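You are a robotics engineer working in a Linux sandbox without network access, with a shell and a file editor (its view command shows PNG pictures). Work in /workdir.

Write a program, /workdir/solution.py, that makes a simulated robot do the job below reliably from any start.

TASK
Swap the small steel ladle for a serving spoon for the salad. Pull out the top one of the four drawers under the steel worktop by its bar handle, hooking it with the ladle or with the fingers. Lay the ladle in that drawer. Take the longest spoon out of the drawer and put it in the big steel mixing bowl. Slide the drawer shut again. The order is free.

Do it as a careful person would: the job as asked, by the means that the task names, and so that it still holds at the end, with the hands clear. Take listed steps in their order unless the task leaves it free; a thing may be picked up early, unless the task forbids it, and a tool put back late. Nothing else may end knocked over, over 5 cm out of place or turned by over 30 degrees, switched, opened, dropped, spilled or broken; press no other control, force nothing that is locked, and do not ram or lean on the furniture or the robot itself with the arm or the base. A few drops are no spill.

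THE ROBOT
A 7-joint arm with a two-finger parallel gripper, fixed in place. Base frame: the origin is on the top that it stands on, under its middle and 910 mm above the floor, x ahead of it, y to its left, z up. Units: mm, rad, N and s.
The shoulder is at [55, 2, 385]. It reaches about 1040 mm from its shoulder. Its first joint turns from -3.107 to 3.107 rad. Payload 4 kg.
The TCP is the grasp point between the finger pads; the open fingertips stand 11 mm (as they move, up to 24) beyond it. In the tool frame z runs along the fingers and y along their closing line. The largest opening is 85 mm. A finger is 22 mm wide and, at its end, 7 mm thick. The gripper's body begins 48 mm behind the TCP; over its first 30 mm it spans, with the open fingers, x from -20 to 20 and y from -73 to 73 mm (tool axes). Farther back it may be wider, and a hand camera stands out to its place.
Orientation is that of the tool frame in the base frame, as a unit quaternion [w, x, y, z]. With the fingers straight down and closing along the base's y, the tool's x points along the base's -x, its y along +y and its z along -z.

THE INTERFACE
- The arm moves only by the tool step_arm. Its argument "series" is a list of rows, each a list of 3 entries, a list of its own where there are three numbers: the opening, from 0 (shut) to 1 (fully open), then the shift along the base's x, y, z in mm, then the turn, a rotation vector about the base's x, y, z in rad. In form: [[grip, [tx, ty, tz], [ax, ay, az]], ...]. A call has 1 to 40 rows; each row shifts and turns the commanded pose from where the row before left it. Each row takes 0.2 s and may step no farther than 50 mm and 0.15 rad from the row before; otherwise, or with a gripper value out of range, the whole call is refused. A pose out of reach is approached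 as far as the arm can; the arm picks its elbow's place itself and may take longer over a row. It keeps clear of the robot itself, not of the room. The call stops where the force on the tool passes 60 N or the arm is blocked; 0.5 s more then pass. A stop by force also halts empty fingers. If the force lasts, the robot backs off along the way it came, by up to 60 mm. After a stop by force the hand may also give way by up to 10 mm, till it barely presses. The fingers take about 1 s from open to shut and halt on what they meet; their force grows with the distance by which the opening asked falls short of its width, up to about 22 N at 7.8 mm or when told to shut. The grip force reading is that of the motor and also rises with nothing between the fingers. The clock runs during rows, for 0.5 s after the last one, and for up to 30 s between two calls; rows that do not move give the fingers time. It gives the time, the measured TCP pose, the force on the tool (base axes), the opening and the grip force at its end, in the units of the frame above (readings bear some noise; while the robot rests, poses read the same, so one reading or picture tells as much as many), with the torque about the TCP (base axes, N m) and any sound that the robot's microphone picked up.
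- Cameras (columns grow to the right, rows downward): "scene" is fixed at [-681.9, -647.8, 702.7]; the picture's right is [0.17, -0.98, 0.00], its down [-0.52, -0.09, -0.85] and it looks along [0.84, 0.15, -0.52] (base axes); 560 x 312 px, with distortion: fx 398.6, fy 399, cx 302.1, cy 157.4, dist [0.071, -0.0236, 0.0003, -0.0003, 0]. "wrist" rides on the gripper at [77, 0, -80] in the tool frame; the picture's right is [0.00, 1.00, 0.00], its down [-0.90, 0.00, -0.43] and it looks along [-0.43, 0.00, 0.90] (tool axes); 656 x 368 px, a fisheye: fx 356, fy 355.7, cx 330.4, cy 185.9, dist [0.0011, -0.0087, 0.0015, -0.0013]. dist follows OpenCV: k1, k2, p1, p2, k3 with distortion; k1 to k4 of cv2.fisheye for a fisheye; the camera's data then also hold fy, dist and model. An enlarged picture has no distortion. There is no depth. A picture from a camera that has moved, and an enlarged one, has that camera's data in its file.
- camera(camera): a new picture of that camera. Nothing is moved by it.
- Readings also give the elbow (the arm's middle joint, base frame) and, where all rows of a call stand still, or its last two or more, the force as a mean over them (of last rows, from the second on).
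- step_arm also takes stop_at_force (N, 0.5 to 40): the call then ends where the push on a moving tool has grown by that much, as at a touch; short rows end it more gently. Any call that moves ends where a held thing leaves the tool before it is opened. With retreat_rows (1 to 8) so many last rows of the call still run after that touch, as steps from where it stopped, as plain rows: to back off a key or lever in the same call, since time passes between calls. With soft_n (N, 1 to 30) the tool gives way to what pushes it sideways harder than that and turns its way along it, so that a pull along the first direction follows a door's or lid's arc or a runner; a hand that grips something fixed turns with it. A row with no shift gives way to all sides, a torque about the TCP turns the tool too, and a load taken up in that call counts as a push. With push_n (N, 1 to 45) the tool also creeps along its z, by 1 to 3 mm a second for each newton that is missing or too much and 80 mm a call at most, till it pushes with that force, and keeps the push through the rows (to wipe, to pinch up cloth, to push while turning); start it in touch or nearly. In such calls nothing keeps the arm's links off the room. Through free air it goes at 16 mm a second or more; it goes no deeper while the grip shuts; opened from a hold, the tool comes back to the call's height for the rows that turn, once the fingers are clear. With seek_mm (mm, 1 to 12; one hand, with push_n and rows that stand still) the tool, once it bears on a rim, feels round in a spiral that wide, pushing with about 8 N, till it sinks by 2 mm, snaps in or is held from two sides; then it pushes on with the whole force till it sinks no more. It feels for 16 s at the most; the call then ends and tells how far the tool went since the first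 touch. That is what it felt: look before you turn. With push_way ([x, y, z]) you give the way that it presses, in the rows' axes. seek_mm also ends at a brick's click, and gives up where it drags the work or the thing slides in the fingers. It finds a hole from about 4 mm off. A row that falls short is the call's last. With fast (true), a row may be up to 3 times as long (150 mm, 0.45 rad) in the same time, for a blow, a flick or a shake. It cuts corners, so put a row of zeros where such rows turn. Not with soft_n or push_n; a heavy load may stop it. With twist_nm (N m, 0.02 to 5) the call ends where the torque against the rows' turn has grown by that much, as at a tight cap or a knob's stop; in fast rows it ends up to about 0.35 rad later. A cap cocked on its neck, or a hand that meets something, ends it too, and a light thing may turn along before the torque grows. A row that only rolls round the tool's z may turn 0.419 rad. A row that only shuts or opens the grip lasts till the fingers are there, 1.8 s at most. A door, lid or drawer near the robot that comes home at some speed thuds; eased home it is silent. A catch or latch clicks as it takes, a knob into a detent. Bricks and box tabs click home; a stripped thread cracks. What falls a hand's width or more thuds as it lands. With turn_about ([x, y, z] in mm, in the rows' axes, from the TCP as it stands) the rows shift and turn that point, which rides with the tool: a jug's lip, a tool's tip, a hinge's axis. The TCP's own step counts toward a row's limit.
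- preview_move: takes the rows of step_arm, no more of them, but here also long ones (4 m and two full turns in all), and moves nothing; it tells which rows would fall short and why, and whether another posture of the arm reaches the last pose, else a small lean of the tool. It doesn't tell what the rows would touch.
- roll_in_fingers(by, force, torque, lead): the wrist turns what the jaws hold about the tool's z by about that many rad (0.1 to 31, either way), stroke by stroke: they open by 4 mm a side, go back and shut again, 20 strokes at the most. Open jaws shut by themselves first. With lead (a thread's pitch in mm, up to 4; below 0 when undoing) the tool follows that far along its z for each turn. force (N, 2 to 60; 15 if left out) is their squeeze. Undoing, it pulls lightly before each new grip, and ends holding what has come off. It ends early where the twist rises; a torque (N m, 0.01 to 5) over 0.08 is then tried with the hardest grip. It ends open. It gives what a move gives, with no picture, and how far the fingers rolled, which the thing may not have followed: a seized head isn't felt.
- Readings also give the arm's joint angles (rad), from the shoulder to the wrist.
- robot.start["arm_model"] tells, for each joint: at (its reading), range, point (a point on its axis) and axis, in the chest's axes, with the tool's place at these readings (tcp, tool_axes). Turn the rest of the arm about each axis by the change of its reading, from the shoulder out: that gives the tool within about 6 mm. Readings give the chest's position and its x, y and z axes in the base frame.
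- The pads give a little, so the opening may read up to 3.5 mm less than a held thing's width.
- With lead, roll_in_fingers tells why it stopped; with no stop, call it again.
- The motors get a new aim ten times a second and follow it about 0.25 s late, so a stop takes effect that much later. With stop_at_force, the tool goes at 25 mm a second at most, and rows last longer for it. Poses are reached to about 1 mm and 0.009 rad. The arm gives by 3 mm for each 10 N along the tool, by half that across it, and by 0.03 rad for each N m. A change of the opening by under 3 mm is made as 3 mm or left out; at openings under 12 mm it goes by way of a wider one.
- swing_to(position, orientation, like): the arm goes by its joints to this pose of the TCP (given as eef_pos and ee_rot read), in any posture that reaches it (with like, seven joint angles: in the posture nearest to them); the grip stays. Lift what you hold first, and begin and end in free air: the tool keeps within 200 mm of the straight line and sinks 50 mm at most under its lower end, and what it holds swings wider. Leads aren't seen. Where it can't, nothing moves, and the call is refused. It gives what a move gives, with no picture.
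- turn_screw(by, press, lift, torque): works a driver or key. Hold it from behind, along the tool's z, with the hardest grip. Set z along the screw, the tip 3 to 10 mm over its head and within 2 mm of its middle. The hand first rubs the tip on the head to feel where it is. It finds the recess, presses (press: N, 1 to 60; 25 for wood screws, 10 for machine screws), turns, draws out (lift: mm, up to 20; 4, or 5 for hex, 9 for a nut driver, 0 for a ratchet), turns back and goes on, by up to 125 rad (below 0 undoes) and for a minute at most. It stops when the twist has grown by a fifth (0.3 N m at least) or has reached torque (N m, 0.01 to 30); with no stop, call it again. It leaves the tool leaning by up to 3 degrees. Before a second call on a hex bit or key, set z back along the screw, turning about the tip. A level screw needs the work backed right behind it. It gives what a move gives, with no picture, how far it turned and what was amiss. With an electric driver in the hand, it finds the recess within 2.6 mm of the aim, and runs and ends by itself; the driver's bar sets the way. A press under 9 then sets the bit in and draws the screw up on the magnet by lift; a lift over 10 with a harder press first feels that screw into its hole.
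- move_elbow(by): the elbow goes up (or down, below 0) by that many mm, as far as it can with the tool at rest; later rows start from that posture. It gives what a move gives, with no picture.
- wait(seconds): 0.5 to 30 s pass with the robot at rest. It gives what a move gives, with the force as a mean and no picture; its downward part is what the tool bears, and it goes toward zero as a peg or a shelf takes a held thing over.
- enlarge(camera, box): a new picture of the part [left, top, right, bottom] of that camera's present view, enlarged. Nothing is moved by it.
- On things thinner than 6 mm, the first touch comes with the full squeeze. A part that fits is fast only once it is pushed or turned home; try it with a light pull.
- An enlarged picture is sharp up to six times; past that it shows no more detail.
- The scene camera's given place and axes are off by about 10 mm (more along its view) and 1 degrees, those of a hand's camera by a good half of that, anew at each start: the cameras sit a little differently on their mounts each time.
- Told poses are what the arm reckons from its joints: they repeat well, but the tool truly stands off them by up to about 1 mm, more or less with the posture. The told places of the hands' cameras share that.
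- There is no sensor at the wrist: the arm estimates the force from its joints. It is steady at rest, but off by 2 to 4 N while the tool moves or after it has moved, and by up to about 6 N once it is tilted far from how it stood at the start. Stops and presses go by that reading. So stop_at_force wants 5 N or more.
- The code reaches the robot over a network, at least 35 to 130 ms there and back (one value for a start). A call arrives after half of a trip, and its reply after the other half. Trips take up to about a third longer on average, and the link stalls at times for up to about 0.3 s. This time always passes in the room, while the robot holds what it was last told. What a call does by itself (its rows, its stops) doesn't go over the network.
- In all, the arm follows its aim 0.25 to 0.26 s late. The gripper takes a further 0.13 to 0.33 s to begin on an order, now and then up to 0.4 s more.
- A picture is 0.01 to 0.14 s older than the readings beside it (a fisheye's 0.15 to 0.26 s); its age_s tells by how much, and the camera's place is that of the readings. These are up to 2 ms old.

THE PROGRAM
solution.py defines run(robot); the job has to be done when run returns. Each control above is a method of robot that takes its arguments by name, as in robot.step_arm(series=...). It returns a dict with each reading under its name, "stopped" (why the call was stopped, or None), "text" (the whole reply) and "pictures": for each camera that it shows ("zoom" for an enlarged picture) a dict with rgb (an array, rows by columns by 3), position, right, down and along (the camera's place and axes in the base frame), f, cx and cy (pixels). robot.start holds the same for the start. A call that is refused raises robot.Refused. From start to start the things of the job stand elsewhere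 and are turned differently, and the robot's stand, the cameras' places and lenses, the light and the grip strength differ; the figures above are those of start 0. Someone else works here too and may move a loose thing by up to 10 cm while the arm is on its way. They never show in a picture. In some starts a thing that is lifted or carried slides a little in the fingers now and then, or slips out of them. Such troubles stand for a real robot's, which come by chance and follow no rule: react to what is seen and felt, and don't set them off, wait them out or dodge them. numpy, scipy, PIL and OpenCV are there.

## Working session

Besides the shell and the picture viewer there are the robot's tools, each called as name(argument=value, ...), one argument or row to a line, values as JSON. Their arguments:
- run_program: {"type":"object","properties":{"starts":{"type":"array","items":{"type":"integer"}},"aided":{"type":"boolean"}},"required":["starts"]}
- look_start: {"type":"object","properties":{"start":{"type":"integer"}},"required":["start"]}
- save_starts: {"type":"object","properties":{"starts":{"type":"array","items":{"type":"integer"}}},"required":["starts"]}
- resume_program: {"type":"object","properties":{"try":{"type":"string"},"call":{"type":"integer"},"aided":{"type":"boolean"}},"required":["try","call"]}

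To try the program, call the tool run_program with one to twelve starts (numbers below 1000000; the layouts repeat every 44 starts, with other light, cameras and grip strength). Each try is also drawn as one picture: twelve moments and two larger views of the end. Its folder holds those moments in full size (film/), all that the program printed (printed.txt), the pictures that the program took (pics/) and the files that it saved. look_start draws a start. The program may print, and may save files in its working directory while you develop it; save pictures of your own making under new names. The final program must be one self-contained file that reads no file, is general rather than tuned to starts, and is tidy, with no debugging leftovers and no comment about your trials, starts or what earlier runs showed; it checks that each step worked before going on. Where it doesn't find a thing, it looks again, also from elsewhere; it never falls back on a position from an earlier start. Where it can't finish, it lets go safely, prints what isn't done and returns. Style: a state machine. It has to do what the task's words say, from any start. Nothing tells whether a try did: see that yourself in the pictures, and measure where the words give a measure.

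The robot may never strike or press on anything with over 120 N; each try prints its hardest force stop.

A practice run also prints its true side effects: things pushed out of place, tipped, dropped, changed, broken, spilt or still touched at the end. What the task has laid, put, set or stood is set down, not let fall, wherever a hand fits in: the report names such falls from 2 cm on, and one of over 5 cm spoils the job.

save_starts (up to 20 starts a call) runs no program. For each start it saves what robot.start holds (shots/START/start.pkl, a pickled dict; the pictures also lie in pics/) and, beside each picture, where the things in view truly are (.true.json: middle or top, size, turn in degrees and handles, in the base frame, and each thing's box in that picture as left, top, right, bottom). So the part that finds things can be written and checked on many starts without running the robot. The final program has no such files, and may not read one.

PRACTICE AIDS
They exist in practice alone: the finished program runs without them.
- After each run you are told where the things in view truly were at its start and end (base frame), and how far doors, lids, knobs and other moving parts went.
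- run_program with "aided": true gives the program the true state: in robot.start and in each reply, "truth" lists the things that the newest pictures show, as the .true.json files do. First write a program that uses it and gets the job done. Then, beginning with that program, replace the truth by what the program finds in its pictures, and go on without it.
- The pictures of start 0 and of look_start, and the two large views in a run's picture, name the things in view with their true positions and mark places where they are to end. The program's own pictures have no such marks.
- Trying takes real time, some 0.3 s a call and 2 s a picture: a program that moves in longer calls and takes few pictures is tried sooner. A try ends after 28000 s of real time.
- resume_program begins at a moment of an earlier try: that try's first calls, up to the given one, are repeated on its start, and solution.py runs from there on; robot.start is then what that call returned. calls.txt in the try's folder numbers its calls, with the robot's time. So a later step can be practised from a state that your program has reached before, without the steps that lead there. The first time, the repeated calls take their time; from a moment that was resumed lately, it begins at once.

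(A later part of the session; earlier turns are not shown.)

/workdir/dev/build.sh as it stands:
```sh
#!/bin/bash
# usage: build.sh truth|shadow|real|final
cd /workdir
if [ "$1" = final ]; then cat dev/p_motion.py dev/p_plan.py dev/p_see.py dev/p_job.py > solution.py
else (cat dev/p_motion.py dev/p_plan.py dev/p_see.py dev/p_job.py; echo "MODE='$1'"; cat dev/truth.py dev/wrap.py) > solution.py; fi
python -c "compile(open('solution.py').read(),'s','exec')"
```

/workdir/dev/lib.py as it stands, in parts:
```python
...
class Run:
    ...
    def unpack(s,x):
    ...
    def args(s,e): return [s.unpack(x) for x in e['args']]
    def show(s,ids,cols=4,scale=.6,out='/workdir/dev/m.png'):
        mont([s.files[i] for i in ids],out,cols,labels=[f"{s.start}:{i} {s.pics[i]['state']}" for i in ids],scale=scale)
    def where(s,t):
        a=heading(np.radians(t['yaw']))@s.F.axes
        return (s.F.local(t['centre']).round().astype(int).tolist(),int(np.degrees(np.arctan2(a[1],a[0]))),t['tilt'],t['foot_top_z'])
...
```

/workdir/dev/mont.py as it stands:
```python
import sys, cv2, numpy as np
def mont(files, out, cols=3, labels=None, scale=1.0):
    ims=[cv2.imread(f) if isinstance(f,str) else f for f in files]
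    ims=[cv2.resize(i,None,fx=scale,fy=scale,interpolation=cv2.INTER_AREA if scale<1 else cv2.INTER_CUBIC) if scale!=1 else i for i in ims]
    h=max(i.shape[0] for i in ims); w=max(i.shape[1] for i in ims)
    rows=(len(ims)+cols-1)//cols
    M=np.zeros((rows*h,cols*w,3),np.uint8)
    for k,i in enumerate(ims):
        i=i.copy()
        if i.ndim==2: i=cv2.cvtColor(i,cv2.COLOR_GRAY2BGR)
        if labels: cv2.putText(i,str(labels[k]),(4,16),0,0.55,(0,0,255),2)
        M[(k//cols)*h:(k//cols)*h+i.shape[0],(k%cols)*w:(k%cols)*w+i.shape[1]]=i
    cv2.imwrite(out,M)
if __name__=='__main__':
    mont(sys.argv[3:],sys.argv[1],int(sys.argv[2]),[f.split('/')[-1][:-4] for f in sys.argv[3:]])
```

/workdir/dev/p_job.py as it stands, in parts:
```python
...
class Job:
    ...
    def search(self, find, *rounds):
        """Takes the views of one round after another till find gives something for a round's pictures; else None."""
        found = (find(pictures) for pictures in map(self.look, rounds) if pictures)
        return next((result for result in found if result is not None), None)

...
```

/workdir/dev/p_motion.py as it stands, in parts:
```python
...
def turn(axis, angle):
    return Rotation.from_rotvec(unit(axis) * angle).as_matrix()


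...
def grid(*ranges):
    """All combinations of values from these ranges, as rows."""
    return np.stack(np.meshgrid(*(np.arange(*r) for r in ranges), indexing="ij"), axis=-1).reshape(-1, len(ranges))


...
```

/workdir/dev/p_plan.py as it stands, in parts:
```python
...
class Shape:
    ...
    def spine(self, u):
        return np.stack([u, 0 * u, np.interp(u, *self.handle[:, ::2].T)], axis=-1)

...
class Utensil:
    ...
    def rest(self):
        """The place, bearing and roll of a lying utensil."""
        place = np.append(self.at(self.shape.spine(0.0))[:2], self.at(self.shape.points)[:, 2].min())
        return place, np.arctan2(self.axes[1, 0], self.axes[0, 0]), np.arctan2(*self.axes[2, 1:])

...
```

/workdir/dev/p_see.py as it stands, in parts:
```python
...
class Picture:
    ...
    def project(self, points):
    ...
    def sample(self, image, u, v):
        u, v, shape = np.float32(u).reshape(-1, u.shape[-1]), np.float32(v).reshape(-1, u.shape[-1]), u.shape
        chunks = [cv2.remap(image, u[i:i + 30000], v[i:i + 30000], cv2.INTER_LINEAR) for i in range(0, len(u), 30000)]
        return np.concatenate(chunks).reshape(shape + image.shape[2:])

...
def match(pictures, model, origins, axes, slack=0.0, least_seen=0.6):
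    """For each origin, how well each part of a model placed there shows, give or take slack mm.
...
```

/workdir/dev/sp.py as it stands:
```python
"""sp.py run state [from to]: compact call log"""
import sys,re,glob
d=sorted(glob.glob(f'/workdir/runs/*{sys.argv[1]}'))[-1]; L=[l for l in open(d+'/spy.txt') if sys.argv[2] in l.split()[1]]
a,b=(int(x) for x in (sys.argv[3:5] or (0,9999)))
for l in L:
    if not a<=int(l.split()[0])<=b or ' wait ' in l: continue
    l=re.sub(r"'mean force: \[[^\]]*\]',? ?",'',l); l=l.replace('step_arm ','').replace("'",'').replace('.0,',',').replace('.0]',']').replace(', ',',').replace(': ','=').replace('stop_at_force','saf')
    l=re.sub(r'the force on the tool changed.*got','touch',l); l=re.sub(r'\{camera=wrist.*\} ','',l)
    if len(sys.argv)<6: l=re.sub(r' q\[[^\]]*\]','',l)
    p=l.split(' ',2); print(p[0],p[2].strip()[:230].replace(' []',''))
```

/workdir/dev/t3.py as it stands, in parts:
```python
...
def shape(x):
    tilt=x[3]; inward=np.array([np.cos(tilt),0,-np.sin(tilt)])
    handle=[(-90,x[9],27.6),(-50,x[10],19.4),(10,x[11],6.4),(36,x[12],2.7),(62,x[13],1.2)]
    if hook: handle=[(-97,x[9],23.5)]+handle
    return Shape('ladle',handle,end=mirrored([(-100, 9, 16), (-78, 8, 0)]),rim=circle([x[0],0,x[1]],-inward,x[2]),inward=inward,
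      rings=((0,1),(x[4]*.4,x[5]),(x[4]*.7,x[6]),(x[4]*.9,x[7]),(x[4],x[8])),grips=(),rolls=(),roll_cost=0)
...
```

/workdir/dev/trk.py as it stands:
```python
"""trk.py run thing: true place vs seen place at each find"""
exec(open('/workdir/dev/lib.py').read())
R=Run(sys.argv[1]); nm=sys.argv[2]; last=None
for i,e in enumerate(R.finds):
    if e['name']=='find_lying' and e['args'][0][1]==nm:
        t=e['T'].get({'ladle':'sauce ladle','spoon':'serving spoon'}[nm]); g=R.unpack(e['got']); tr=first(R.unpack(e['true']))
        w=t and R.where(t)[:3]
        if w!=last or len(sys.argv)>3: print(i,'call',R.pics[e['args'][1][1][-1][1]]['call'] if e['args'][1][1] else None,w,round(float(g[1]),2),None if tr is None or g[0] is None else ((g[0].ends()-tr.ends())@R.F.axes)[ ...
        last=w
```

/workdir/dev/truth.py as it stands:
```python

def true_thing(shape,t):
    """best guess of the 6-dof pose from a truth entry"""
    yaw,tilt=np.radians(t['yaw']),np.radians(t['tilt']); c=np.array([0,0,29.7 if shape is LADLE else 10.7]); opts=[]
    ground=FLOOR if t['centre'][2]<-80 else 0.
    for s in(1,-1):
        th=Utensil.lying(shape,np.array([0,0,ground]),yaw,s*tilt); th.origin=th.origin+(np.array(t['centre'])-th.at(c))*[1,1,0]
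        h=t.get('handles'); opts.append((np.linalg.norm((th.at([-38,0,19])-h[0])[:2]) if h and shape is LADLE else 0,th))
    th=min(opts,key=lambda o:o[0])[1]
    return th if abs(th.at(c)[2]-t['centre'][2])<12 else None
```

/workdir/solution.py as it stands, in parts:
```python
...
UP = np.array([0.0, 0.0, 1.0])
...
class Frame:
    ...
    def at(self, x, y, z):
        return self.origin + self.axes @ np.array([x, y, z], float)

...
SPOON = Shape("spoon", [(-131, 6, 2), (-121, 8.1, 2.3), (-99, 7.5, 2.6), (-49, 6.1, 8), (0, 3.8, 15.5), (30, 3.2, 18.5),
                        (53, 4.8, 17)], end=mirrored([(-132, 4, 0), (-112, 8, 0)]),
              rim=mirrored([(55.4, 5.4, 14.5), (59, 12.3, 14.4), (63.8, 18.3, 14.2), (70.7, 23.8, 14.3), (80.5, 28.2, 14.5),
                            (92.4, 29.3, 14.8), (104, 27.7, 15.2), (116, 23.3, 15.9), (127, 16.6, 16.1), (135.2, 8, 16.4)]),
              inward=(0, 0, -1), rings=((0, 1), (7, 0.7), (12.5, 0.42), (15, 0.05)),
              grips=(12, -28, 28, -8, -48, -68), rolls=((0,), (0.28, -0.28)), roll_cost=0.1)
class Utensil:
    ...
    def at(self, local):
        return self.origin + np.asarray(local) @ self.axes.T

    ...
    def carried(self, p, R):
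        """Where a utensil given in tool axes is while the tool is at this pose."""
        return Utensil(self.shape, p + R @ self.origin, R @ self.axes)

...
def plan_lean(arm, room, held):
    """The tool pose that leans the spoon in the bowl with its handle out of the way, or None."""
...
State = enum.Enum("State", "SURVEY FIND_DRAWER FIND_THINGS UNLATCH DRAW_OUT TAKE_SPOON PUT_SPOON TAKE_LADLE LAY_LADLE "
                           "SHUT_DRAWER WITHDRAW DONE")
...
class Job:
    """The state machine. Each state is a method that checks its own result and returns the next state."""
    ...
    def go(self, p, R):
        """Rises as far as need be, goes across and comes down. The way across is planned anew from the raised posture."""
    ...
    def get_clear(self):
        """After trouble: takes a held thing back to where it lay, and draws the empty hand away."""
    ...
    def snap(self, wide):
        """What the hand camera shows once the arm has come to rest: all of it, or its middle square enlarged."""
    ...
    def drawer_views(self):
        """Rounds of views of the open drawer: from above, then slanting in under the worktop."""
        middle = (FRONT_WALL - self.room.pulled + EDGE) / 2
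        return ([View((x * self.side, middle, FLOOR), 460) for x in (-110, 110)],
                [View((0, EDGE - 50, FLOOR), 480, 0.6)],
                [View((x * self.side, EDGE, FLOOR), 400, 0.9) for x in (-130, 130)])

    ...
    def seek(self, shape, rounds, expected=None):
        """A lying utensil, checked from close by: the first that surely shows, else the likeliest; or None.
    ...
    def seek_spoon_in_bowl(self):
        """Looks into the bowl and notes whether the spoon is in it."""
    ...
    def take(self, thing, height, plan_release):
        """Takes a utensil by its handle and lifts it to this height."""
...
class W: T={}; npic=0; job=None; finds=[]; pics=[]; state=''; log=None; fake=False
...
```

View /workdir/dev/m.png

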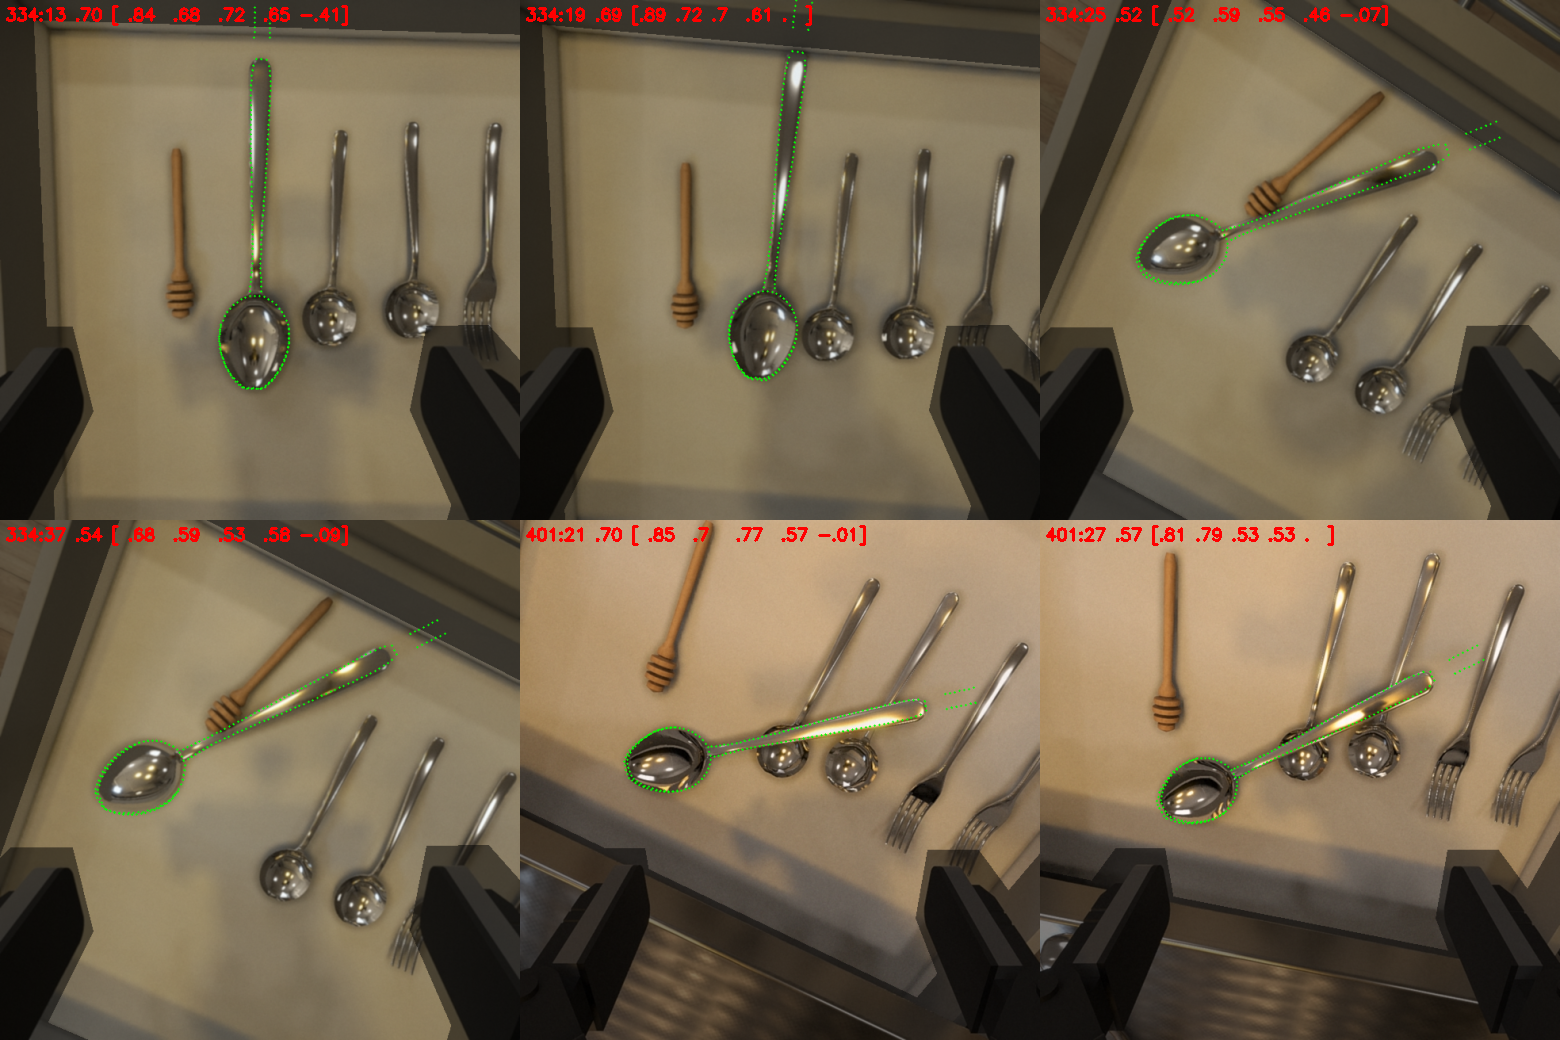

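```bash
cd /workdir; cat > dev/slips.py <<'E'
import glob,re,sys,os
rows=[]
for d in sorted(glob.glob('/workdir/runs/*')):
    if not os.path.exists(d+'/spy.txt') or int(os.path.basename(d)[:3])<int(sys.argv[1]): continue
    L=open(d+'/spy.txt').read().split('\n'); out=[]
    for i,l in enumerate(L):
        m=re.match(r"(\d+) (take_spoon|take_ladle) step_arm \{'n': 1, 'd': \[0.0, 0.0, 0.0\], 'g': 0.0\} -> t([\d.]+) (\[.*?\]) .* o([\d.]+)",l)
        if not m or not 1<float(m[5])<25: continue
        res='ok'; t0=float(m[3]); p0=eval(m[4]); op=[float(m[5])]
        for k,l2 in enumerate(L[i+1:]):
            m2=re.search(r"-> t([\d.]+) (\[.*?\]) .* o([\d.]+)",l2)
            if not m2: continue
            g=re.search(r"'g': ([\d.]+)",l2)
            if g and float(g[1])>0: break
            if float(m2[3])<.8: res=f"SLIP(k{k},t{float(m2[1])-t0:.1f},dz{eval(m2[2])[2]-p0[2]:.0f})"; break
            if abs(float(m2[3])-op[-1])>.7: op.append(float(m2[3]))
        out.append(f"{m[2][5]}{'>'.join(map(str,op))}:{res}")
    rows.append((os.path.basename(d),out))
for n,o in rows:
    if any('SLIP' in x or '>' in x for x in o): print(n[:3]+n[9:],' '.join(o))
import collections
c=collections.Counter((x[0],round(float(re.match(r'.([\d.]+)',x)[1])),'SLIP' in x) for n,o in rows for x in o)
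print(sorted(c.items())); print(len(rows))
E
python dev/slips.py 10
```

```text
[]
103
```

```bash
cd /workdir; grep -m3 "take_spoon step_arm" runs/030_start334/spy.txt | cut -c1-200; sed -i 's/\\\[0.0, 0.0, 0.0\\\]/\\[0, 0, 0\\]/' dev/slips.py; python dev/slips.py 10
```

```text
83 take_spoon step_arm {'n': 6, 'd': [-20.0, -69.0, -100.0], 'g': 1.0} -> t172.3 [733.5, -321.4, 108.8] F[0.8, -1.7, 1.4] o85.3 q[-0.32, 1.32, 0.03, 0.54, 0.29, 1.2, -1.31] ['mean force: [0.62, -1.47,
87 take_spoon step_arm {'n': 1, 'd': [0, 0, 0], 'g': 0.42} -> t178.4 [715.8, -309.5, 3.7] F[0.1, 0.4, 0.3] o36.7 q[-0.39, 1.32, -0.02, 0.88, 0.23, 0.75, -1.36] ['mean force: [0.13, 0.35, 0.25]']
88 take_spoon step_arm {'n': 5, 'd': [10.0, -15.0, -68.0], 'g': 0.42} -> t180.0 [725.1, -324.0, -64.9] F[0.2, -1.1, -0.5] o36.4 q[-0.4, 1.49, -0.0, 0.71, 0.22, 0.74, -1.33] ['mean force: [0.28, -0.98,
02068 s2.4:ok l12.4:SLIP(k2,t5.8,dz88)
02087 s9.5:ok l12.5:SLIP(k3,t8.7,dz-23) l12.5:SLIP(k1,t4.0,dz181)
021102 s9.2:ok l14.8:SLIP(k3,t9.1,dz-111)
021104 s9.8:ok l14.8:SLIP(k3,t9.5,dz-50) l3.9:ok
022109 s10.1:ok l14.8:SLIP(k3,t7.9,dz5)
022120 s9.4>2.4:ok l14.3:ok l14.7:ok l14.0:ok
022121 s9.5:ok l14.8:SLIP(k1,t3.7,dz84) l14.8:ok
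024161 s8.0:SLIP(k1,t3.9,dz142) l4.1:ok
025141 s9.7>2.4:ok l3.5:ok
025153 s9.7:ok l14.7>3.5:ok
025172 s9.6:ok l14.3>3.9:ok l3.6:SLIP(k1,t3.5,dz79) l3.6:ok
026205 s7.9>3.1:ok l4.0:ok
026221 s9.6>2.3:ok l14.9:ok
026225 s13.2:ok l14.9:SLIP(k0,t1.9,dz34) l15.9:ok
027310 s9.8:ok l14.4:SLIP(k1,t3.2,dz85) l16.0:ok
030330 s8.5>3.2:ok l14.4:SLIP(k4,t10.0,dz-111) l5.2>6.5>3.6:ok
030334 s9.7:SLIP(k1,t3.4,dz127) s13.3:SLIP(k0,t1.5,dz35) l15.8:SLIP(k4,t10.5,dz-22) l14.4:ok
030335 s9.9:ok l14.9:SLIP(k1,t3.3,dz82) l4.0:SLIP(k0,t1.8,dz34) l3.7:ok
030401 s12.8:SLIP(k1,t4.0,dz48) s9.6:ok l14.4:ok
[(('l', 4, False), 22), (('l', 4, True), 2), (('l', 5, False), 1), (('l', 12, False), 5), (('l', 12, True), 3), (('l', 14, False), 24), (('l', 14, True), 2), (('l', 15, False), 28), (('l', 15, True), 6), (('l', 16, False), 2), (('l', 16, True), 1), (('s', 2, False), 10), (('s', 3, False), 4), (('s', 8, False), 2), (('s', 8, True), 1), (('s', 9, False), 7), (('s', 10, False), 46), (('s', 10, True), 1), (('s', 12, False), 1), (('s', 13, False), 6), (('s', 13, True), 2)]
103
```

```bash
cd /workdir; cat > /tmp/a.py <<'E'
exec(open('/workdir/dev/lib.py').read())
R=Run('030_start334'); last=None
for i,p in enumerate(R.pics):
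    t=p['T'].get('honey dipper')
    if t:
        w=R.where(t)[:3]
        if w!=last: print(i,p['state'],p['call'],w,p['T']['top drawer']['now'])
        last=w
E
python /tmp/a.py; python dev/sp.py 030_start334 lay_ladle | grep -v swing_to | cut -c1-190; python dev/trk.py 030_start334 ladle
```

```text
10 draw_out 66 ([150, -227, -138], 92, 0) 456.1
21 take_spoon 127 ([114, -312, -138], 70, 18) 456.3
31 take_spoon 180 ([113, -313, -138], 70, 18) 456.3
36 take_ladle 205 ([112, -313, -138], 72, 0) 456.3
51 shut_drawer 305 ([112, 149, -138], 72, 0) 0.0
244 {n=11,d=[0,0,-220],g=0.0} -> t483.0 [645,-176,3.1] F[0.4,0.2,-1.1] o0.0 [heard=thud,stopped in row 6=the held thing left the tool; the commanded pose is now the measured one]
245 {n=6,d=[-0,-0,90],g=0.0} -> t484.8 [644.7,-176.1,93.4] F[-1,-0.3,-0.1] o0.0
246 {n=1,d=[0,0,0],g=1.0} -> t486.8 [644.8,-176.1,93.3] F[-1,-0.3,0] o85.3
279 {n=11,d=[-0,0,-220],g=0.0} -> t561.7 [516.2,-177.7,-89.5] F[-0.6,-0.6,-1.1] o14.4
280 {saf=8,n=10,d=[0,0,-35],g=0.0} -> t564.2 [516,-176.5,-124] F[0.4,-0.6,-0.7] o14.4
281 {n=1,d=[0,0,0],g=0.42} -> t565.6 [516,-176.7,-125.1] F[0.4,-0.2,-1.1] o36.0
282 {n=7,d=[-0,0,110],g=0.42} -> t567.6 [516.3,-176.5,-14.9] F[0.1,0.2,-1] o36.0
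283 {n=1,d=[0,0,0],g=1.0} -> t569.2 [516.3,-176.3,-14] F[-0.2,0.4,-1.2] o85.3
287 enlarge pic 49
4 call 33 ([106, 133, 30], -55, 0) 0.71 [[2.0, 1.0], [-1.0, -1.0]]
41 call 231 ([18, 122, 30], -73, 0) 0.66 [[1.0, 2.0], [-2.0, 1.0]]
44 call 258 ([3, -65, -120], -15, 0) 0.3 None
47 call 287 ([-122, -65, -120], -29, 4) 0.66 [[0.0, 1.0], [1.0, 3.0]]
```

```bash
cd /workdir; cat > dev/grip_test.py <<'E'

# ---- dev: try several grips of the spoon
def _test(self):
    W.state='take_spoon'; arm,room=self.arm,self.room
    self.seek_spoon_in_bowl(); all_grips=SPOON.grips; spoon=None
    for u in (-28,-68,28,-48,-8,-88):
        spoon=self.seek(SPOON,self.drawer_views(),spoon)
        if spoon is None: print('lost'); break
        SPOON.grips=(u,u); t0=W.T['serving spoon']
        try:
            self.take(spoon,170,lambda _,held: plan_lean(arm,room,held))
            o1=arm.opening
            p,R=self.release; self.go(p+150*UP,R); self.snap(True)
            t=W.T['serving spoon']; th=arm.held.carried(arm.p,arm.R)
            print(u,'roll0',t0['tilt'],'open',o1,arm.opening,'tilt true',t['tilt'],'thought',round(np.degrees(np.arccos(th.axes[2,2]))),'centre off',((np.array(t['centre'])-th.at([0,0,10.7]))@th.axes).round().tolist())
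        except Trouble as e: print(u,'roll0',t0['tilt'],e)
        self.get_clear()
    return State.DONE
Job.take_spoon=_test
E
dev/build.sh truth; cat dev/grip_test.py >> solution.py; python -c "compile(open('solution.py').read(),'s','exec')"
```

```text
(no output)
```

run_program(
  starts=[325,327,340,339],
  aided=true,
)

```text
start 325: the program ran to its end; ended at 332 s after 166 calls; force stops 0; side effects: none; picture: runs/031_start325/film.png
truly, at the start (base frame, mm): top drawer middle [370.0, 479.0, -131.0], slid to 0.0 (shut 0.0, open 475.0); sauce ladle middle [588.0, 493.0, 30.0], turned 173.0 degrees; steel mixing bowl middle [228.0, 289.0, 63.0], turned -135.0 degrees
truly, at the end (base frame, mm): top drawer middle [701.0, 147.0, -131.0], slid to 468.1 (shut 0.0, open 475.0); sauce ladle middle [588.0, 493.0, 30.0], turned 173.0 degrees; top drawer inside top [654.0, 194.0, -150.0], turned 45.0 degrees; serving spoon middle [426.0, 254.0, 4.0], turned 110.0 degrees; steel mixing bowl middle [222.0, 287.0, 63.0], turned -132.0 degrees; honey dipper middle [740.0, 264.0, -138.0], turned 137.0 degrees; soup spoon middle [649.0, 174.0, -140.0], turned 133.0 degrees; soup spoon middle [610.0, 123.0, -140.0], turned 137.0 degrees; fork middle [559.0, 83.0, -139.0], turned 135.0 degrees; fork middle [519.0, 32.0, -139.0], turned 133.0 degrees
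truly, parts that move: top drawer slides from 0 (shut) to 475 (open) mm: 0 at the start, 0 to 468.1 on the way, 468.1 at the end; toaster oven temperature dial turns from 0 (shut) to 270 (open) degrees: 0 at the start, 0 to 0 on the way, 0 at the end; toaster oven door turns from 0 (shut) to 88 (open) degrees: -0 at the start, -0 to -0 on the way, -0 at the end; toaster oven timer dial turns from 0 (shut) to 270 (open) degrees: 0 at the start, 0 to 0 on the way, 0 at the end; second drawer slides from 0 (shut) to 475 (open) mm: 0 at the start, 0 to 0 on the way, 0 at the end; third drawer slides from 0 (shut) to 475 (open) mm: 0 at the start, 0 to 0 on the way, 0 at the end
-28 roll0 0 open 13.1 13.1 tilt true 39 thought 40 centre off [0.0, 1.0, -1.0]
-68 roll0 3 the spoon is out of reach
28 roll0 3 open 8.7 8.7 tilt true 39 thought 39 centre off [1.0, 2.0, -0.0]
-48 roll0 0 the spoon is not between the fingers
lost
Not done: the longest spoon is not in the bowl; the ladle is not in the drawer; the drawer is not shut.

start 327: the program ran to its end; ended at 318 s after 170 calls; force stops 0; side effects: none; picture: runs/031_start327/film.png
truly, at the start (base frame, mm): top drawer middle [650.0, -127.0, -131.0], slid to 0.0 (shut 0.0, open 475.0); sauce ladle middle [528.0, -73.0, 30.0], turned -40.0 degrees; steel mixing bowl middle [895.0, -19.0, 63.0], turned -168.0 degrees
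truly, at the end (base frame, mm): top drawer middle [650.0, 327.0, -131.0], slid to 453.8 (shut 0.0, open 475.0); sauce ladle middle [528.0, -73.0, 30.0], turned -40.0 degrees; top drawer inside top [650.0, 261.0, -150.0], turned 180.0 degrees; serving spoon middle [632.0, 289.0, -139.0], turned -95.0 degrees; steel mixing bowl middle [895.0, -19.0, 63.0], turned -168.0 degrees; honey dipper middle [575.0, 343.0, -138.0], turned -88.0 degrees; soup spoon middle [703.0, 342.0, -140.0], turned -92.0 degrees; soup spoon middle [767.0, 350.0, -140.0], turned -88.0 degrees; fork middle [831.0, 342.0, -139.0], turned -90.0 degrees; fork middle [892.0, 351.0, -139.0], turned -94.0 degrees
truly, parts that move: top drawer slides from 0 (shut) to 475 (open) mm: 0 at the start, 0 to 453.8 on the way, 453.8 at the end; toaster oven temperature dial turns from 0 (shut) to 270 (open) degrees: 0 at the start, 0 to 0 on the way, 0 at the end; toaster oven timer dial turns from 0 (shut) to 270 (open) degrees: 0 at the start, 0 to 0 on the way, 0 at the end; toaster oven door turns from 0 (shut) to 88 (open) degrees: -0 at the start, -0 to -0 on the way, -0 at the end; second drawer slides from 0 (shut) to 475 (open) mm: 0 at the start, 0 to 0 on the way, 0 at the end; third drawer slides from 0 (shut) to 475 (open) mm: 0 at the start, 0 to 0 on the way, 0 at the end; induction hob heat dial turns from 210 (shut) to 0 (open) degrees: 210 at the start, 210 to 210 on the way, 210 at the end
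-28 roll0 0 open 13.2 13.2 tilt true 38 thought 38 centre off [-0.0, -0.0, 0.0]
-68 roll0 0 the spoon is out of reach
28 roll0 0 open 8.8 8.8 tilt true 38 thought 38 centre off [-1.0, -0.0, -0.0]
-48 roll0 1 open 14.8 14.8 tilt true 41 thought 38 centre off [-0.0, -1.0, -3.0]
-8 roll0 2 the spoon is not between the fingers
-88 roll0 3 the spoon is out of reach
Not done: the longest spoon is not in the bowl; the ladle is not in the drawer; the drawer is not shut.

start 340: the program ran to its end; ended at 229 s after 130 calls; force stops 0; side effects: none; picture: runs/031_start340/film.png
truly, at the start (base frame, mm): top drawer middle [585.0, -405.0, -131.0], slid to 0.0 (shut 0.0, open 475.0); sauce ladle middle [560.0, -595.0, 30.0], turned -109.0 degrees; steel mixing bowl middle [340.0, -289.0, 63.0], turned 35.0 degrees
truly, at the end (base frame, mm): top drawer middle [331.0, -659.0, -131.0], slid to 358.9 (shut 0.0, open 475.0); sauce ladle middle [560.0, -595.0, 30.0], turned -109.0 degrees; top drawer inside top [378.0, -612.0, -150.0], turned -45.0 degrees; serving spoon middle [347.0, -728.0, -138.0], turned 59.0 degrees; steel mixing bowl middle [340.0, -289.0, 63.0], turned 35.0 degrees; soup spoon middle [319.0, -676.0, -140.0], turned 56.0 degrees; soup spoon middle [282.0, -644.0, -140.0], turned 47.0 degrees; honey dipper middle [425.0, -775.0, -138.0], turned 47.0 degrees; fork middle [244.0, -595.0, -139.0], turned 45.0 degrees; fork middle [193.0, -555.0, -139.0], turned 43.0 degrees
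truly, parts that move: top drawer slides from 0 (shut) to 475 (open) mm: 0 at the start, 0 to 358.9 on the way, 358.9 at the end; toaster oven temperature dial turns from 0 (shut) to 270 (open) degrees: 0 at the start, 0 to 0 on the way, 0 at the end; toaster oven door turns from 0 (shut) to 88 (open) degrees: -0 at the start, -0 to -0 on the way, -0 at the end; toaster oven timer dial turns from 0 (shut) to 270 (open) degrees: 0 at the start, 0 to 0 on the way, 0 at the end; second drawer slides from 0 (shut) to 475 (open) mm: 0 at the start, 0 to 0 on the way, 0 at the end; third drawer slides from 0 (shut) to 475 (open) mm: 0 at the start, 0 to 0 on the way, 0 at the end
-28 roll0 0 the spoon is out of reach
-68 roll0 0 the spoon is out of reach
28 roll0 0 the spoon is not between the fingers
-48 roll0 2 the spoon is out of reach
-8 roll0 2 open 2.4 2.4 tilt true 81 thought 38 centre off [0.0, 6.0, 6.0]
-88 roll0 17 the spoon is out of reach
Not done: the longest spoon is not in the bowl; the ladle is not in the drawer; the drawer is not shut.

start 339: the program ran to its end; ended at 367 s after 177 calls; force stops 0; side effects: none; picture: runs/031_start339/film.png
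truly, at the start (base frame, mm): top drawer middle [370.0, 549.0, -131.0], slid to 0.0 (shut 0.0, open 475.0); sauce ladle middle [608.0, 529.0, 30.0], turned -138.0 degrees; steel mixing bowl middle [339.0, 396.0, 63.0], turned 45.0 degrees
truly, at the end (base frame, mm): top drawer middle [700.0, 219.0, -131.0], slid to 467.0 (shut 0.0, open 475.0); sauce ladle middle [608.0, 529.0, 30.0], turned -138.0 degrees; top drawer inside top [653.0, 266.0, -150.0], turned 45.0 degrees; serving spoon middle [727.0, 213.0, -139.0], turned 135.0 degrees; steel mixing bowl middle [339.0, 396.0, 63.0], turned 45.0 degrees; soup spoon middle [677.0, 173.0, -140.0], turned 133.0 degrees; honey dipper middle [767.0, 264.0, -138.0], turned 137.0 degrees; soup spoon middle [637.0, 122.0, -140.0], turned 137.0 degrees; fork middle [586.0, 83.0, -139.0], turned 135.0 degrees; fork middle [547.0, 32.0, -139.0], turned 133.0 degrees
truly, parts that move: top drawer slides from 0 (shut) to 475 (open) mm: 0 at the start, 0 to 467 on the way, 467 at the end; toaster oven temperature dial turns from 0 (shut) to 270 (open) degrees: 0 at the start, 0 to 0 on the way, 0 at the end; toaster oven door turns from 0 (shut) to 88 (open) degrees: -0 at the start, -0 to -0 on the way, -0 at the end; toaster oven timer dial turns from 0 (shut) to 270 (open) degrees: 0 at the start, 0 to 0 on the way, 0 at the end; second drawer slides from 0 (shut) to 475 (open) mm: 0 at the start, 0 to 0 on the way, 0 at the end; third drawer slides from 0 (shut) to 475 (open) mm: 0 at the start, 0 to 0 on the way, 0 at the end
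-28 roll0 0 open 13.2 13.2 tilt true 39 thought 38 centre off [-1.0, 0.0, 0.0]
-68 roll0 2 the spoon is out of reach
28 roll0 2 open 8.8 8.8 tilt true 38 thought 38 centre off [1.0, 0.0, 1.0]
-48 roll0 3 open 14.7 14.7 tilt true 39 thought 38 centre off [-0.0, 0.0, -1.0]
-8 roll0 0 open 11.5 11.5 tilt true 39 thought 38 centre off [2.0, -0.0, 0.0]
-88 roll0 0 the spoon is out of reach
Not done: the longest spoon is not in the bowl; the ladle is not in the drawer; the drawer is not shut.
```

```bash
cd /workdir; python dev/slips.py 31; for r in 325 327 340; do echo == $r; n=$(grep -n "left the tool" runs/031_start$r/spy.txt | head -1 | cut -d: -f1); [ -z "$n" ] && n=$(grep -n " o0.0 " runs/031_start$r/spy.txt | grep take_spoon | head -1 | cut -d: -f1); python dev/sp.py 031_start$r take_spoon $((n-5)) $((n+1)) | cut -c1-230; done
```

```text
031325 s13.1:ok s8.7:ok s14.7:SLIP(k3,t11.7,dz357)
031340 s8.8:SLIP(k1,t4.5,dz234) s2.4:ok
[(('s', 2, False), 1), (('s', 9, False), 3), (('s', 9, True), 1), (('s', 12, False), 1), (('s', 13, False), 3), (('s', 15, False), 2), (('s', 15, True), 1)]
4
== 325
139 {saf=8,n=14,d=[3,-3,-60],g=0.42} -> t288.6 [734.6,180.6,-124.8] F[-0.6,1.4,0.9] o36.3
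140 {n=1,d=[0,0,0],g=0.0} -> t290.2 [734.5,180.5,-125.1] F[-0.6,1.5,0.9] o14.7
141 {n=7,d=[0,1,36],g=0.0} -> t292.2 [734.4,181.9,-87.9] F[0.2,0.5,-0.7] o14.7
142 {n=14,d=[0,-0,258],g=0.0} -> t295.6 [734.4,181.4,169.8] F[0.3,1.1,-1.2] o14.7
143 swing_to {position=[448.57,292.63,205.81],orientation=[-0.02,0.64,0.75,-0.18],like=[0.67,0.87,-0,1.23,0.04,1.39,1.04]} -> t299.5 [449,293.1,206.4] F[2.4,0.2,-0.6] o14.7
144 swing_to {position=[184.71,212.04,276.66],orientation=[0.18,0.8,0.47,-0.31],like=[1.05,0.6,0,1.78,0.01,1.5,0.01]} -> t301.9 [326.2,280.5,231.7] F[1.3,0,0.5] o0.0 [stopped=the held thing left the tool; the commanded pose is now
145 {n=1,d=[0,0,0],g=1.0} -> t303.9 [327.5,280.4,231.5] F[1.1,0.4,0.4] o85.1
== 327
154 swing_to {position=[638.01,360.99,5.38],orientation=[0,0.71,0.7,0],like=[0.56,1.35,0,0.75,-0,1.04,1]} -> t293.9 [637.6,360.8,5.2] F[1.1,-1.2,2.1] o85.3
155 {n=1,d=[0,0,0],g=0.42} -> t295.5 [637.8,360.8,5.4] F[1.1,-1.1,2.1] o35.6
156 {n=5,d=[0,0,-70],g=0.42} -> t297.1 [638,360.9,-64.6] F[-0.1,-0.6,2.2] o35.6
157 {saf=8,n=15,d=[0,0,-60],g=0.42} -> t300.6 [640.1,362.5,-119.8] F[-1.7,-0.7,8.2] o36.0
158 {n=1,d=[0,0,0],g=0.0} -> t302.4 [640.3,363.4,-118.7] F[-2.2,-0.2,8.9] o0.0
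159 {n=6,d=[-2,-2,29],g=0.0} -> t303.4 [636,359,-105.1] F[0.5,0.1,0.3] o0.0 [stopped in row 3=the held thing left the tool; the commanded pose is now the measured one]
160 {n=6,d=[0,-0,90],g=0.0} -> t305.2 [636.4,358.5,-15.3] F[-0.2,-1.1,1.6] o0.0
== 340
90 {n=1,d=[0,0,0],g=0.42} -> t146.2 [380,-675.1,2.1] F[-1.3,-0.8,0] o36.3
91 {n=5,d=[7,-20,-66],g=0.42} -> t147.7 [387.2,-695.5,-63.9] F[0.9,-0.6,1.1] o36.3
92 {saf=8,n=14,d=[6,-17,-57],g=0.42} -> t151.1 [394.1,-712.1,-120.1] F[-1.6,-0.5,-0.2] o36.3
93 {n=1,d=[0,0,0],g=0.0} -> t152.6 [393.6,-712.5,-119.8] F[-1.4,-0.3,-0.3] o8.8
94 {n=7,d=[-1,-1,33],g=0.0} -> t154.6 [392.5,-713,-87.2] F[-0.9,-0.4,-1.3] o8.8
95 {n=14,d=[0,-0,257],g=0.0} -> t157.1 [392.6,-712.1,114.2] F[1.1,-3.1,0.8] o0.0 [stopped in row 10=the held thing left the tool; the commanded pose is now the measured one]
96 {n=6,d=[-9,26,86],g=0.0} -> t158.9 [383.8,-686.3,200.2] F[0.2,1,0.1] o0.0
```

```bash
cd /workdir; cat > /tmp/a.py <<'E'
exec(open('/workdir/dev/lib.py').read())
for r in ('031_start327','031_start340','031_start325'):
  R=Run(r); last=None
  for i,p in enumerate(R.pics):
    t=p['T'].get('serving spoon')
    if t:
        w=(t['centre'],t['yaw'],t['tilt'])
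        if w!=last: print(r,i,p['call'],w)
        last=w
E
python /tmp/a.py; python dev/sp.py 031_start327 take_spoon 135 159 | cut -c1-150
```

```text
031_start327 9 50 ([639.0, 14.0, -139.0], -90.0, 0)
031_start327 10 64 ([639.0, 351.0, -139.0], -90.0, 0)
031_start327 16 92 ([956.0, -19.0, 236.0], -180.0, 38)
031_start327 17 102 ([640.0, 351.0, -139.0], -90.0, 0)
031_start327 19 119 ([949.0, -49.0, 236.0], 151.0, 38)
031_start327 20 130 ([639.0, 352.0, -139.0], -90.0, 1)
031_start327 21 142 ([951.0, -49.0, 233.0], 150.0, 41)
031_start327 22 153 ([638.0, 353.0, -139.0], -91.0, 2)
031_start327 23 165 ([632.0, 289.0, -139.0], -95.0, 3)
031_start340 9 48 ([546.0, -564.0, -139.0], 45.0, 0)
031_start340 10 61 ([374.0, -736.0, -139.0], 45.0, 0)
031_start340 18 100 ([351.0, -731.0, -139.0], 45.0, 2)
031_start340 20 117 ([381.0, -249.0, 240.0], -119.0, 81)
031_start340 21 128 ([347.0, -728.0, -138.0], 59.0, 17)
031_start325 9 49 ([451.0, 463.0, -139.0], 135.0, 0)
031_start325 10 63 ([700.0, 213.0, -139.0], 135.0, 0)
031_start325 16 94 ([166.0, 302.0, 235.0], -9.0, 39)
031_start325 17 105 ([702.0, 214.0, -139.0], 136.0, 3)
031_start325 19 122 ([167.0, 302.0, 236.0], -9.0, 39)
031_start325 20 133 ([701.0, 214.0, -139.0], 136.0, 0)
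031_start325 21 149 ([426.0, 254.0, 4.0], 110.0, 17)
135 {n=1,d=[0,0,0],g=0.0} -> t253.8 [640.1,396.9,-123] F[0.5,-0.4,1.9] o14.8
136 {n=7,d=[-1,1,34],g=0.0} -> t255.8 [638.8,398,-88.8] F[-0.4,-0.7,1.6] o14.8
137 {n=14,d=[0,-1,259],g=0.0} -> t259.1 [639.2,397.4,169.7] F[0.6,0,-0.1] o14.8
138 {n=3,d=[0,0,30],g=0.0} -> t260.7 [639.4,397.6,200.3] F[0.9,-0.6,0.8] o14.8
139 swing_to {position=[849.03,190.97,214.53],orientation=[0.08,0.95,0.25,0.19],like=[0.3,1.18,-0,0.55,0.2,1.06,0.13]} -> t264.2 [849.6,190.8,213.4] F
140 swing_to {position=[970.96,-61.67,276.08],orientation=[0.09,0.89,-0.23,0.38],like=[0.06,1.26,0,0.38,0.53,0.84,-0.78]} -> t267.6 [971,-61.5,276.1] 
142 camera pic 21
143 swing_to {position=[849.77,189.84,215.66],orientation=[0.08,0.95,0.24,0.19],like=[0.31,1.17,0.03,0.55,0.16,1.05,0.15]} -> t272.5 [849.7,189.7,214.
144 swing_to {position=[639.04,397.47,200],orientation=[-0.05,0.71,0.71,0.05],like=[0.55,1.09,0,0.71,-0.12,1.27,1.05]} -> t275.9 [638.7,398.2,200.2] F
145 {n=3,d=[0,-1,-30],g=0.0} -> t277.1 [639.6,396.5,169.3] F[-0.3,-0.1,0.6] o14.8
146 {n=16,d=[-1,1,-258],g=0.0} -> t280.9 [639.2,398.4,-89.3] F[1.5,0.6,0.8] o14.8
147 {saf=8,n=9,d=[-0,-1,-34],g=0.0} -> t283.2 [638.7,397.1,-123] F[0.2,-0.2,3] o14.8
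148 {n=1,d=[0,0,0],g=0.42} -> t284.6 [638.7,397.1,-123] F[0.4,-0.3,2.9] o36.0
149 {n=7,d=[0,-15,109],g=0.42} -> t286.6 [639.2,382.4,-14.1] F[1.2,-1.3,1.3] o36.0
150 {n=1,d=[0,0,0],g=1.0} -> t288.2 [639.2,382.4,-14.3] F[1.1,-1.2,1.3] o85.3
151 swing_to {position=[641.2,321.56,109.88],orientation=[-0.11,0.68,0.71,0.11],like=[0.37,1.08,0,1.11,-0.39,0.89,1.48]} -> t290.1 [641.5,321.8,110] F
153 enlarge pic 22
154 swing_to {position=[638.01,360.99,5.38],orientation=[0,0.71,0.7,0],like=[0.56,1.35,0,0.75,-0,1.04,1]} -> t293.9 [637.6,360.8,5.2] F[1.1,-1.2,2.1] 
155 {n=1,d=[0,0,0],g=0.42} -> t295.5 [637.8,360.8,5.4] F[1.1,-1.1,2.1] o35.6
156 {n=5,d=[0,0,-70],g=0.42} -> t297.1 [638,360.9,-64.6] F[-0.1,-0.6,2.2] o35.6
157 {saf=8,n=15,d=[0,0,-60],g=0.42} -> t300.6 [640.1,362.5,-119.8] F[-1.7,-0.7,8.2] o36.0
158 {n=1,d=[0,0,0],g=0.0} -> t302.4 [640.3,363.4,-118.7] F[-2.2,-0.2,8.9] o0.0
159 {n=6,d=[-2,-2,29],g=0.0} -> t303.4 [636,359,-105.1] F[0.5,0.1,0.3] o0.0 [stopped in row 3=the held thing left the tool; the commanded pose is now 
```

```bash
cd /workdir; ls runs/031_start327/film; python - <<'E'
exec(open('/workdir/dev/lib.py').read())
R=Run('031_start327'); R.show([22,23],cols=2,scale=.7)
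for i in (20,22,23):
    print([(n,t['centre'],t['yaw']) for n,t in R.pics[i]['T'].items() if n in('honey dipper','soup spoon')])
E
```

```text
00_0s.png
01_21s.png
02_46s.png
03_64s.png
04_81s.png
05_98s.png
06_135s.png
07_163s.png
08_193s.png
09_227s.png
10_283s.png
11_318s.png
[('honey dipper', [575.0, 343.0, -138.0], -88.0), ('soup spoon', [767.0, 350.0, -140.0], -88.0)]
[('honey dipper', [575.0, 343.0, -138.0], -88.0), ('soup spoon', [767.0, 350.0, -140.0], -88.0)]
[('honey dipper', [575.0, 343.0, -138.0], -88.0), ('soup spoon', [767.0, 350.0, -140.0], -88.0)]
```

View /workdir/dev/m.png

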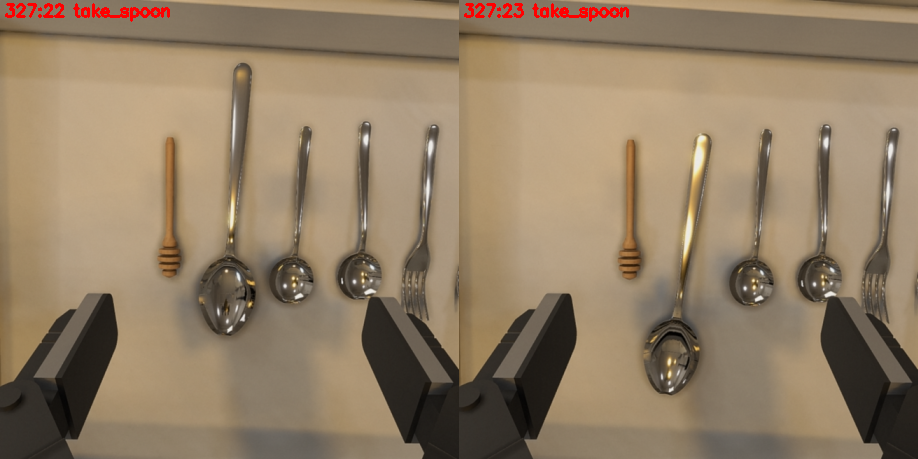

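```bash
cd /workdir; cat > /tmp/a.py <<'E'
exec(open('/workdir/dev/lib.py').read())
def busy(p,points):
    f=p.fields[0]; return p.sample(cv2.GaussianBlur(np.hypot(f[...,0],f[...,1]),(0,0),2),*p.project(points))>0.2
def crowd(p,thing,u,opening):
    place,bearing,_=thing.rest()
    half=grid((-13,14,2),(opening/2,opening/2+10,2),(6,7))
    spot=np.append(thing.at(thing.shape.spine(float(u)))[:2],place[2])
    return busy(p,spot+np.array([half,half*[1,-1,1]])@turn(UP,bearing).T).mean()
for nm,st in (('spoon','take_spoon'),('ladle','take_ladle')):
  for d in sorted(glob.glob('/workdir/runs/030*')+glob.glob('/workdir/runs/027*')):
    R=Run(os.path.basename(d))
    for i,e in enumerate(R.finds):
        if e['name']=='find_lying' and e['args'][0][1]==nm and e['state']==st and len(e['args'])>4 and e['args'][4][0]=='thing':
            g,q=R.unpack(e['got'])
            if q<.44: continue
            R.mount=e['mount']; p=R.args(e)[1][0]
            us=sorted(g.shape.grips)[::-1][:5]
            c=[[int(100*crowd(p,g,u,o)) for u in us] for o in (36,27)]
            if np.max(c)>0: print(nm,R.start,i,c)
            else: print('.',end='')
E
OMP_NUM_THREADS=1 timeout 550 python /tmp/a.py
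```

```text
spoon 310 13 [[0, 0, 0, 0, 0], [0, 0, 0, 0, 3]]
.spoon 313 13 [[4, 0, 0, 0, 2], [29, 23, 14, 5, 2]]
spoon 313 14 [[2, 0, 0, 0, 0], [22, 16, 5, 1, 0]]
spoon 313 15 [[0, 0, 0, 0, 0], [11, 10, 6, 0, 0]]
spoon 314 13 [[0, 0, 0, 0, 0], [0, 0, 0, 0, 3]]
.....spoon 322 13 [[0, 0, 0, 0, 0], [8, 10, 10, 7, 4]]
.spoon 357 13 [[5, 2, 1, 5, 4], [30, 29, 15, 10, 8]]
spoon 357 14 [[5, 2, 4, 0, 0], [24, 14, 7, 0, 0]]
spoon 357 15 [[5, 4, 0, 0, 0], [9, 0, 0, 0, 0]]
spoon 325 13 [[0, 0, 0, 0, 0], [0, 0, 0, 0, 1]]
..spoon 330 13 [[0, 0, 0, 0, 0], [0, 0, 0, 0, 2]]
spoon 332 13 [[0, 0, 0, 1, 0], [0, 0, 0, 2, 0]]
spoon 333 13 [[0, 0, 0, 0, 0], [0, 0, 0, 0, 2]]
..spoon 334 25 [[26, 48, 47, 23, 2], [34, 50, 38, 15, 16]]
spoon 334 31 [[14, 42, 49, 37, 6], [22, 48, 48, 17, 0]]
spoon 334 37 [[12, 42, 50, 33, 5], [22, 47, 47, 15, 0]]
.spoon 336 13 [[0, 0, 0, 0, 0], [0, 0, 0, 0, 2]]
.spoon 340 13 [[0, 0, 0, 0, 0], [0, 0, 0, 0, 3]]
spoon 401 13 [[3, 0, 15, 9, 0], [24, 20, 18, 19, 12]]
spoon 401 14 [[0, 0, 0, 0, 0], [15, 7, 7, 4, 0]]
spoon 401 15 [[0, 0, 0, 0, 0], [9, 2, 0, 0, 0]]
spoon 401 21 [[10, 37, 48, 49, 62], [13, 41, 55, 62, 51]]
spoon 401 27 [[10, 38, 48, 51, 59], [12, 41, 56, 67, 49]]
ladle 310 19 [[18, 8, 12], [20, 18, 7]]
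ladle 310 21 [[0, 7, 7], [2, 5, 8]]
ladle 312 21 [[20, 15, 21], [29, 20, 27]]
ladle 312 23 [[15, 22, 12], [9, 13, 16]]
ladle 312 24 [[16, 10, 19], [13, 7, 23]]
ladle 312 26 [[4, 3, 22], [17, 15, 24]]
ladle 312 28 [[22, 15, 12], [17, 3, 10]]
ladle 312 30 [[20, 9, 23], [15, 5, 22]]
ladle 313 21 [[3, 2, 3], [0, 2, 12]]
ladle 314 19 [[2, 17, 25], [10, 11, 13]]
ladle 314 21 [[0, 1, 0], [0, 2, 1]]
ladle 314 22 [[28, 20, 4], [27, 22, 14]]
ladle 315 19 [[7, 2, 5], [7, 3, 13]]
ladle 316 19 [[7, 4, 0], [13, 2, 2]]
ladle 318 19 [[23, 18, 17], [20, 11, 14]]
ladle 320 19 [[9, 4, 12], [17, 3, 7]]
ladle 320 21 [[0, 2, 16], [0, 6, 33]]
ladle 320 22 [[5, 7, 20], [0, 2, 18]]
ladle 321 19 [[16, 7, 15], [15, 8, 27]]
ladle 322 19 [[18, 19, 9], [24, 17, 10]]
ladle 323 19 [[32, 6, 0], [40, 14, 0]]
ladle 357 21 [[11, 37, 55], [10, 39, 60]]
ladle 325 19 [[16, 13, 7], [12, 8, 12]]
ladle 326 19 [[5, 3, 11], [7, 7, 11]]
ladle 327 19 [[21, 10, 7], [27, 2, 10]]
ladle 330 19 [[0, 8, 12], [2, 16, 15]]
ladle 330 23 [[0, 0, 0], [1, 3, 2]]
ladle 332 19 [[27, 2, 0], [29, 2, 8]]
ladle 333 19 [[0, 0, 9], [0, 0, 14]]
ladle 333 21 [[5, 12, 22], [2, 13, 31]]
ladle 333 22 [[15, 11, 7], [8, 26, 24]]
ladle 333 26 [[11, 11, 12], [5, 27, 28]]
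ladle 333 28 [[17, 12, 8], [8, 29, 27]]
ladle 334 39 [[3, 0, 0], [3, 1, 14]]
ladle 334 41 [[7, 13, 14], [4, 25, 35]]
ladle 334 42 [[32, 7, 7], [32, 17, 17]]
ladle 334 46 [[0, 0, 0], [0, 5, 11]]
ladle 335 19 [[0, 0, 1], [0, 0, 0]]
ladle 335 21 [[7, 3, 1], [4, 0, 1]]
ladle 335 22 [[13, 14, 7], [15, 18, 5]]
ladle 335 24 [[9, 17, 10], [5, 12, 9]]
ladle 336 19 [[20, 5, 2], [25, 10, 11]]
ladle 339 19 [[22, 20, 19], [31, 18, 25]]
ladle 340 19 [[8, 21, 8], [7, 14, 10]]
ladle 401 33 [[9, 34, 27], [6, 36, 32]]
```

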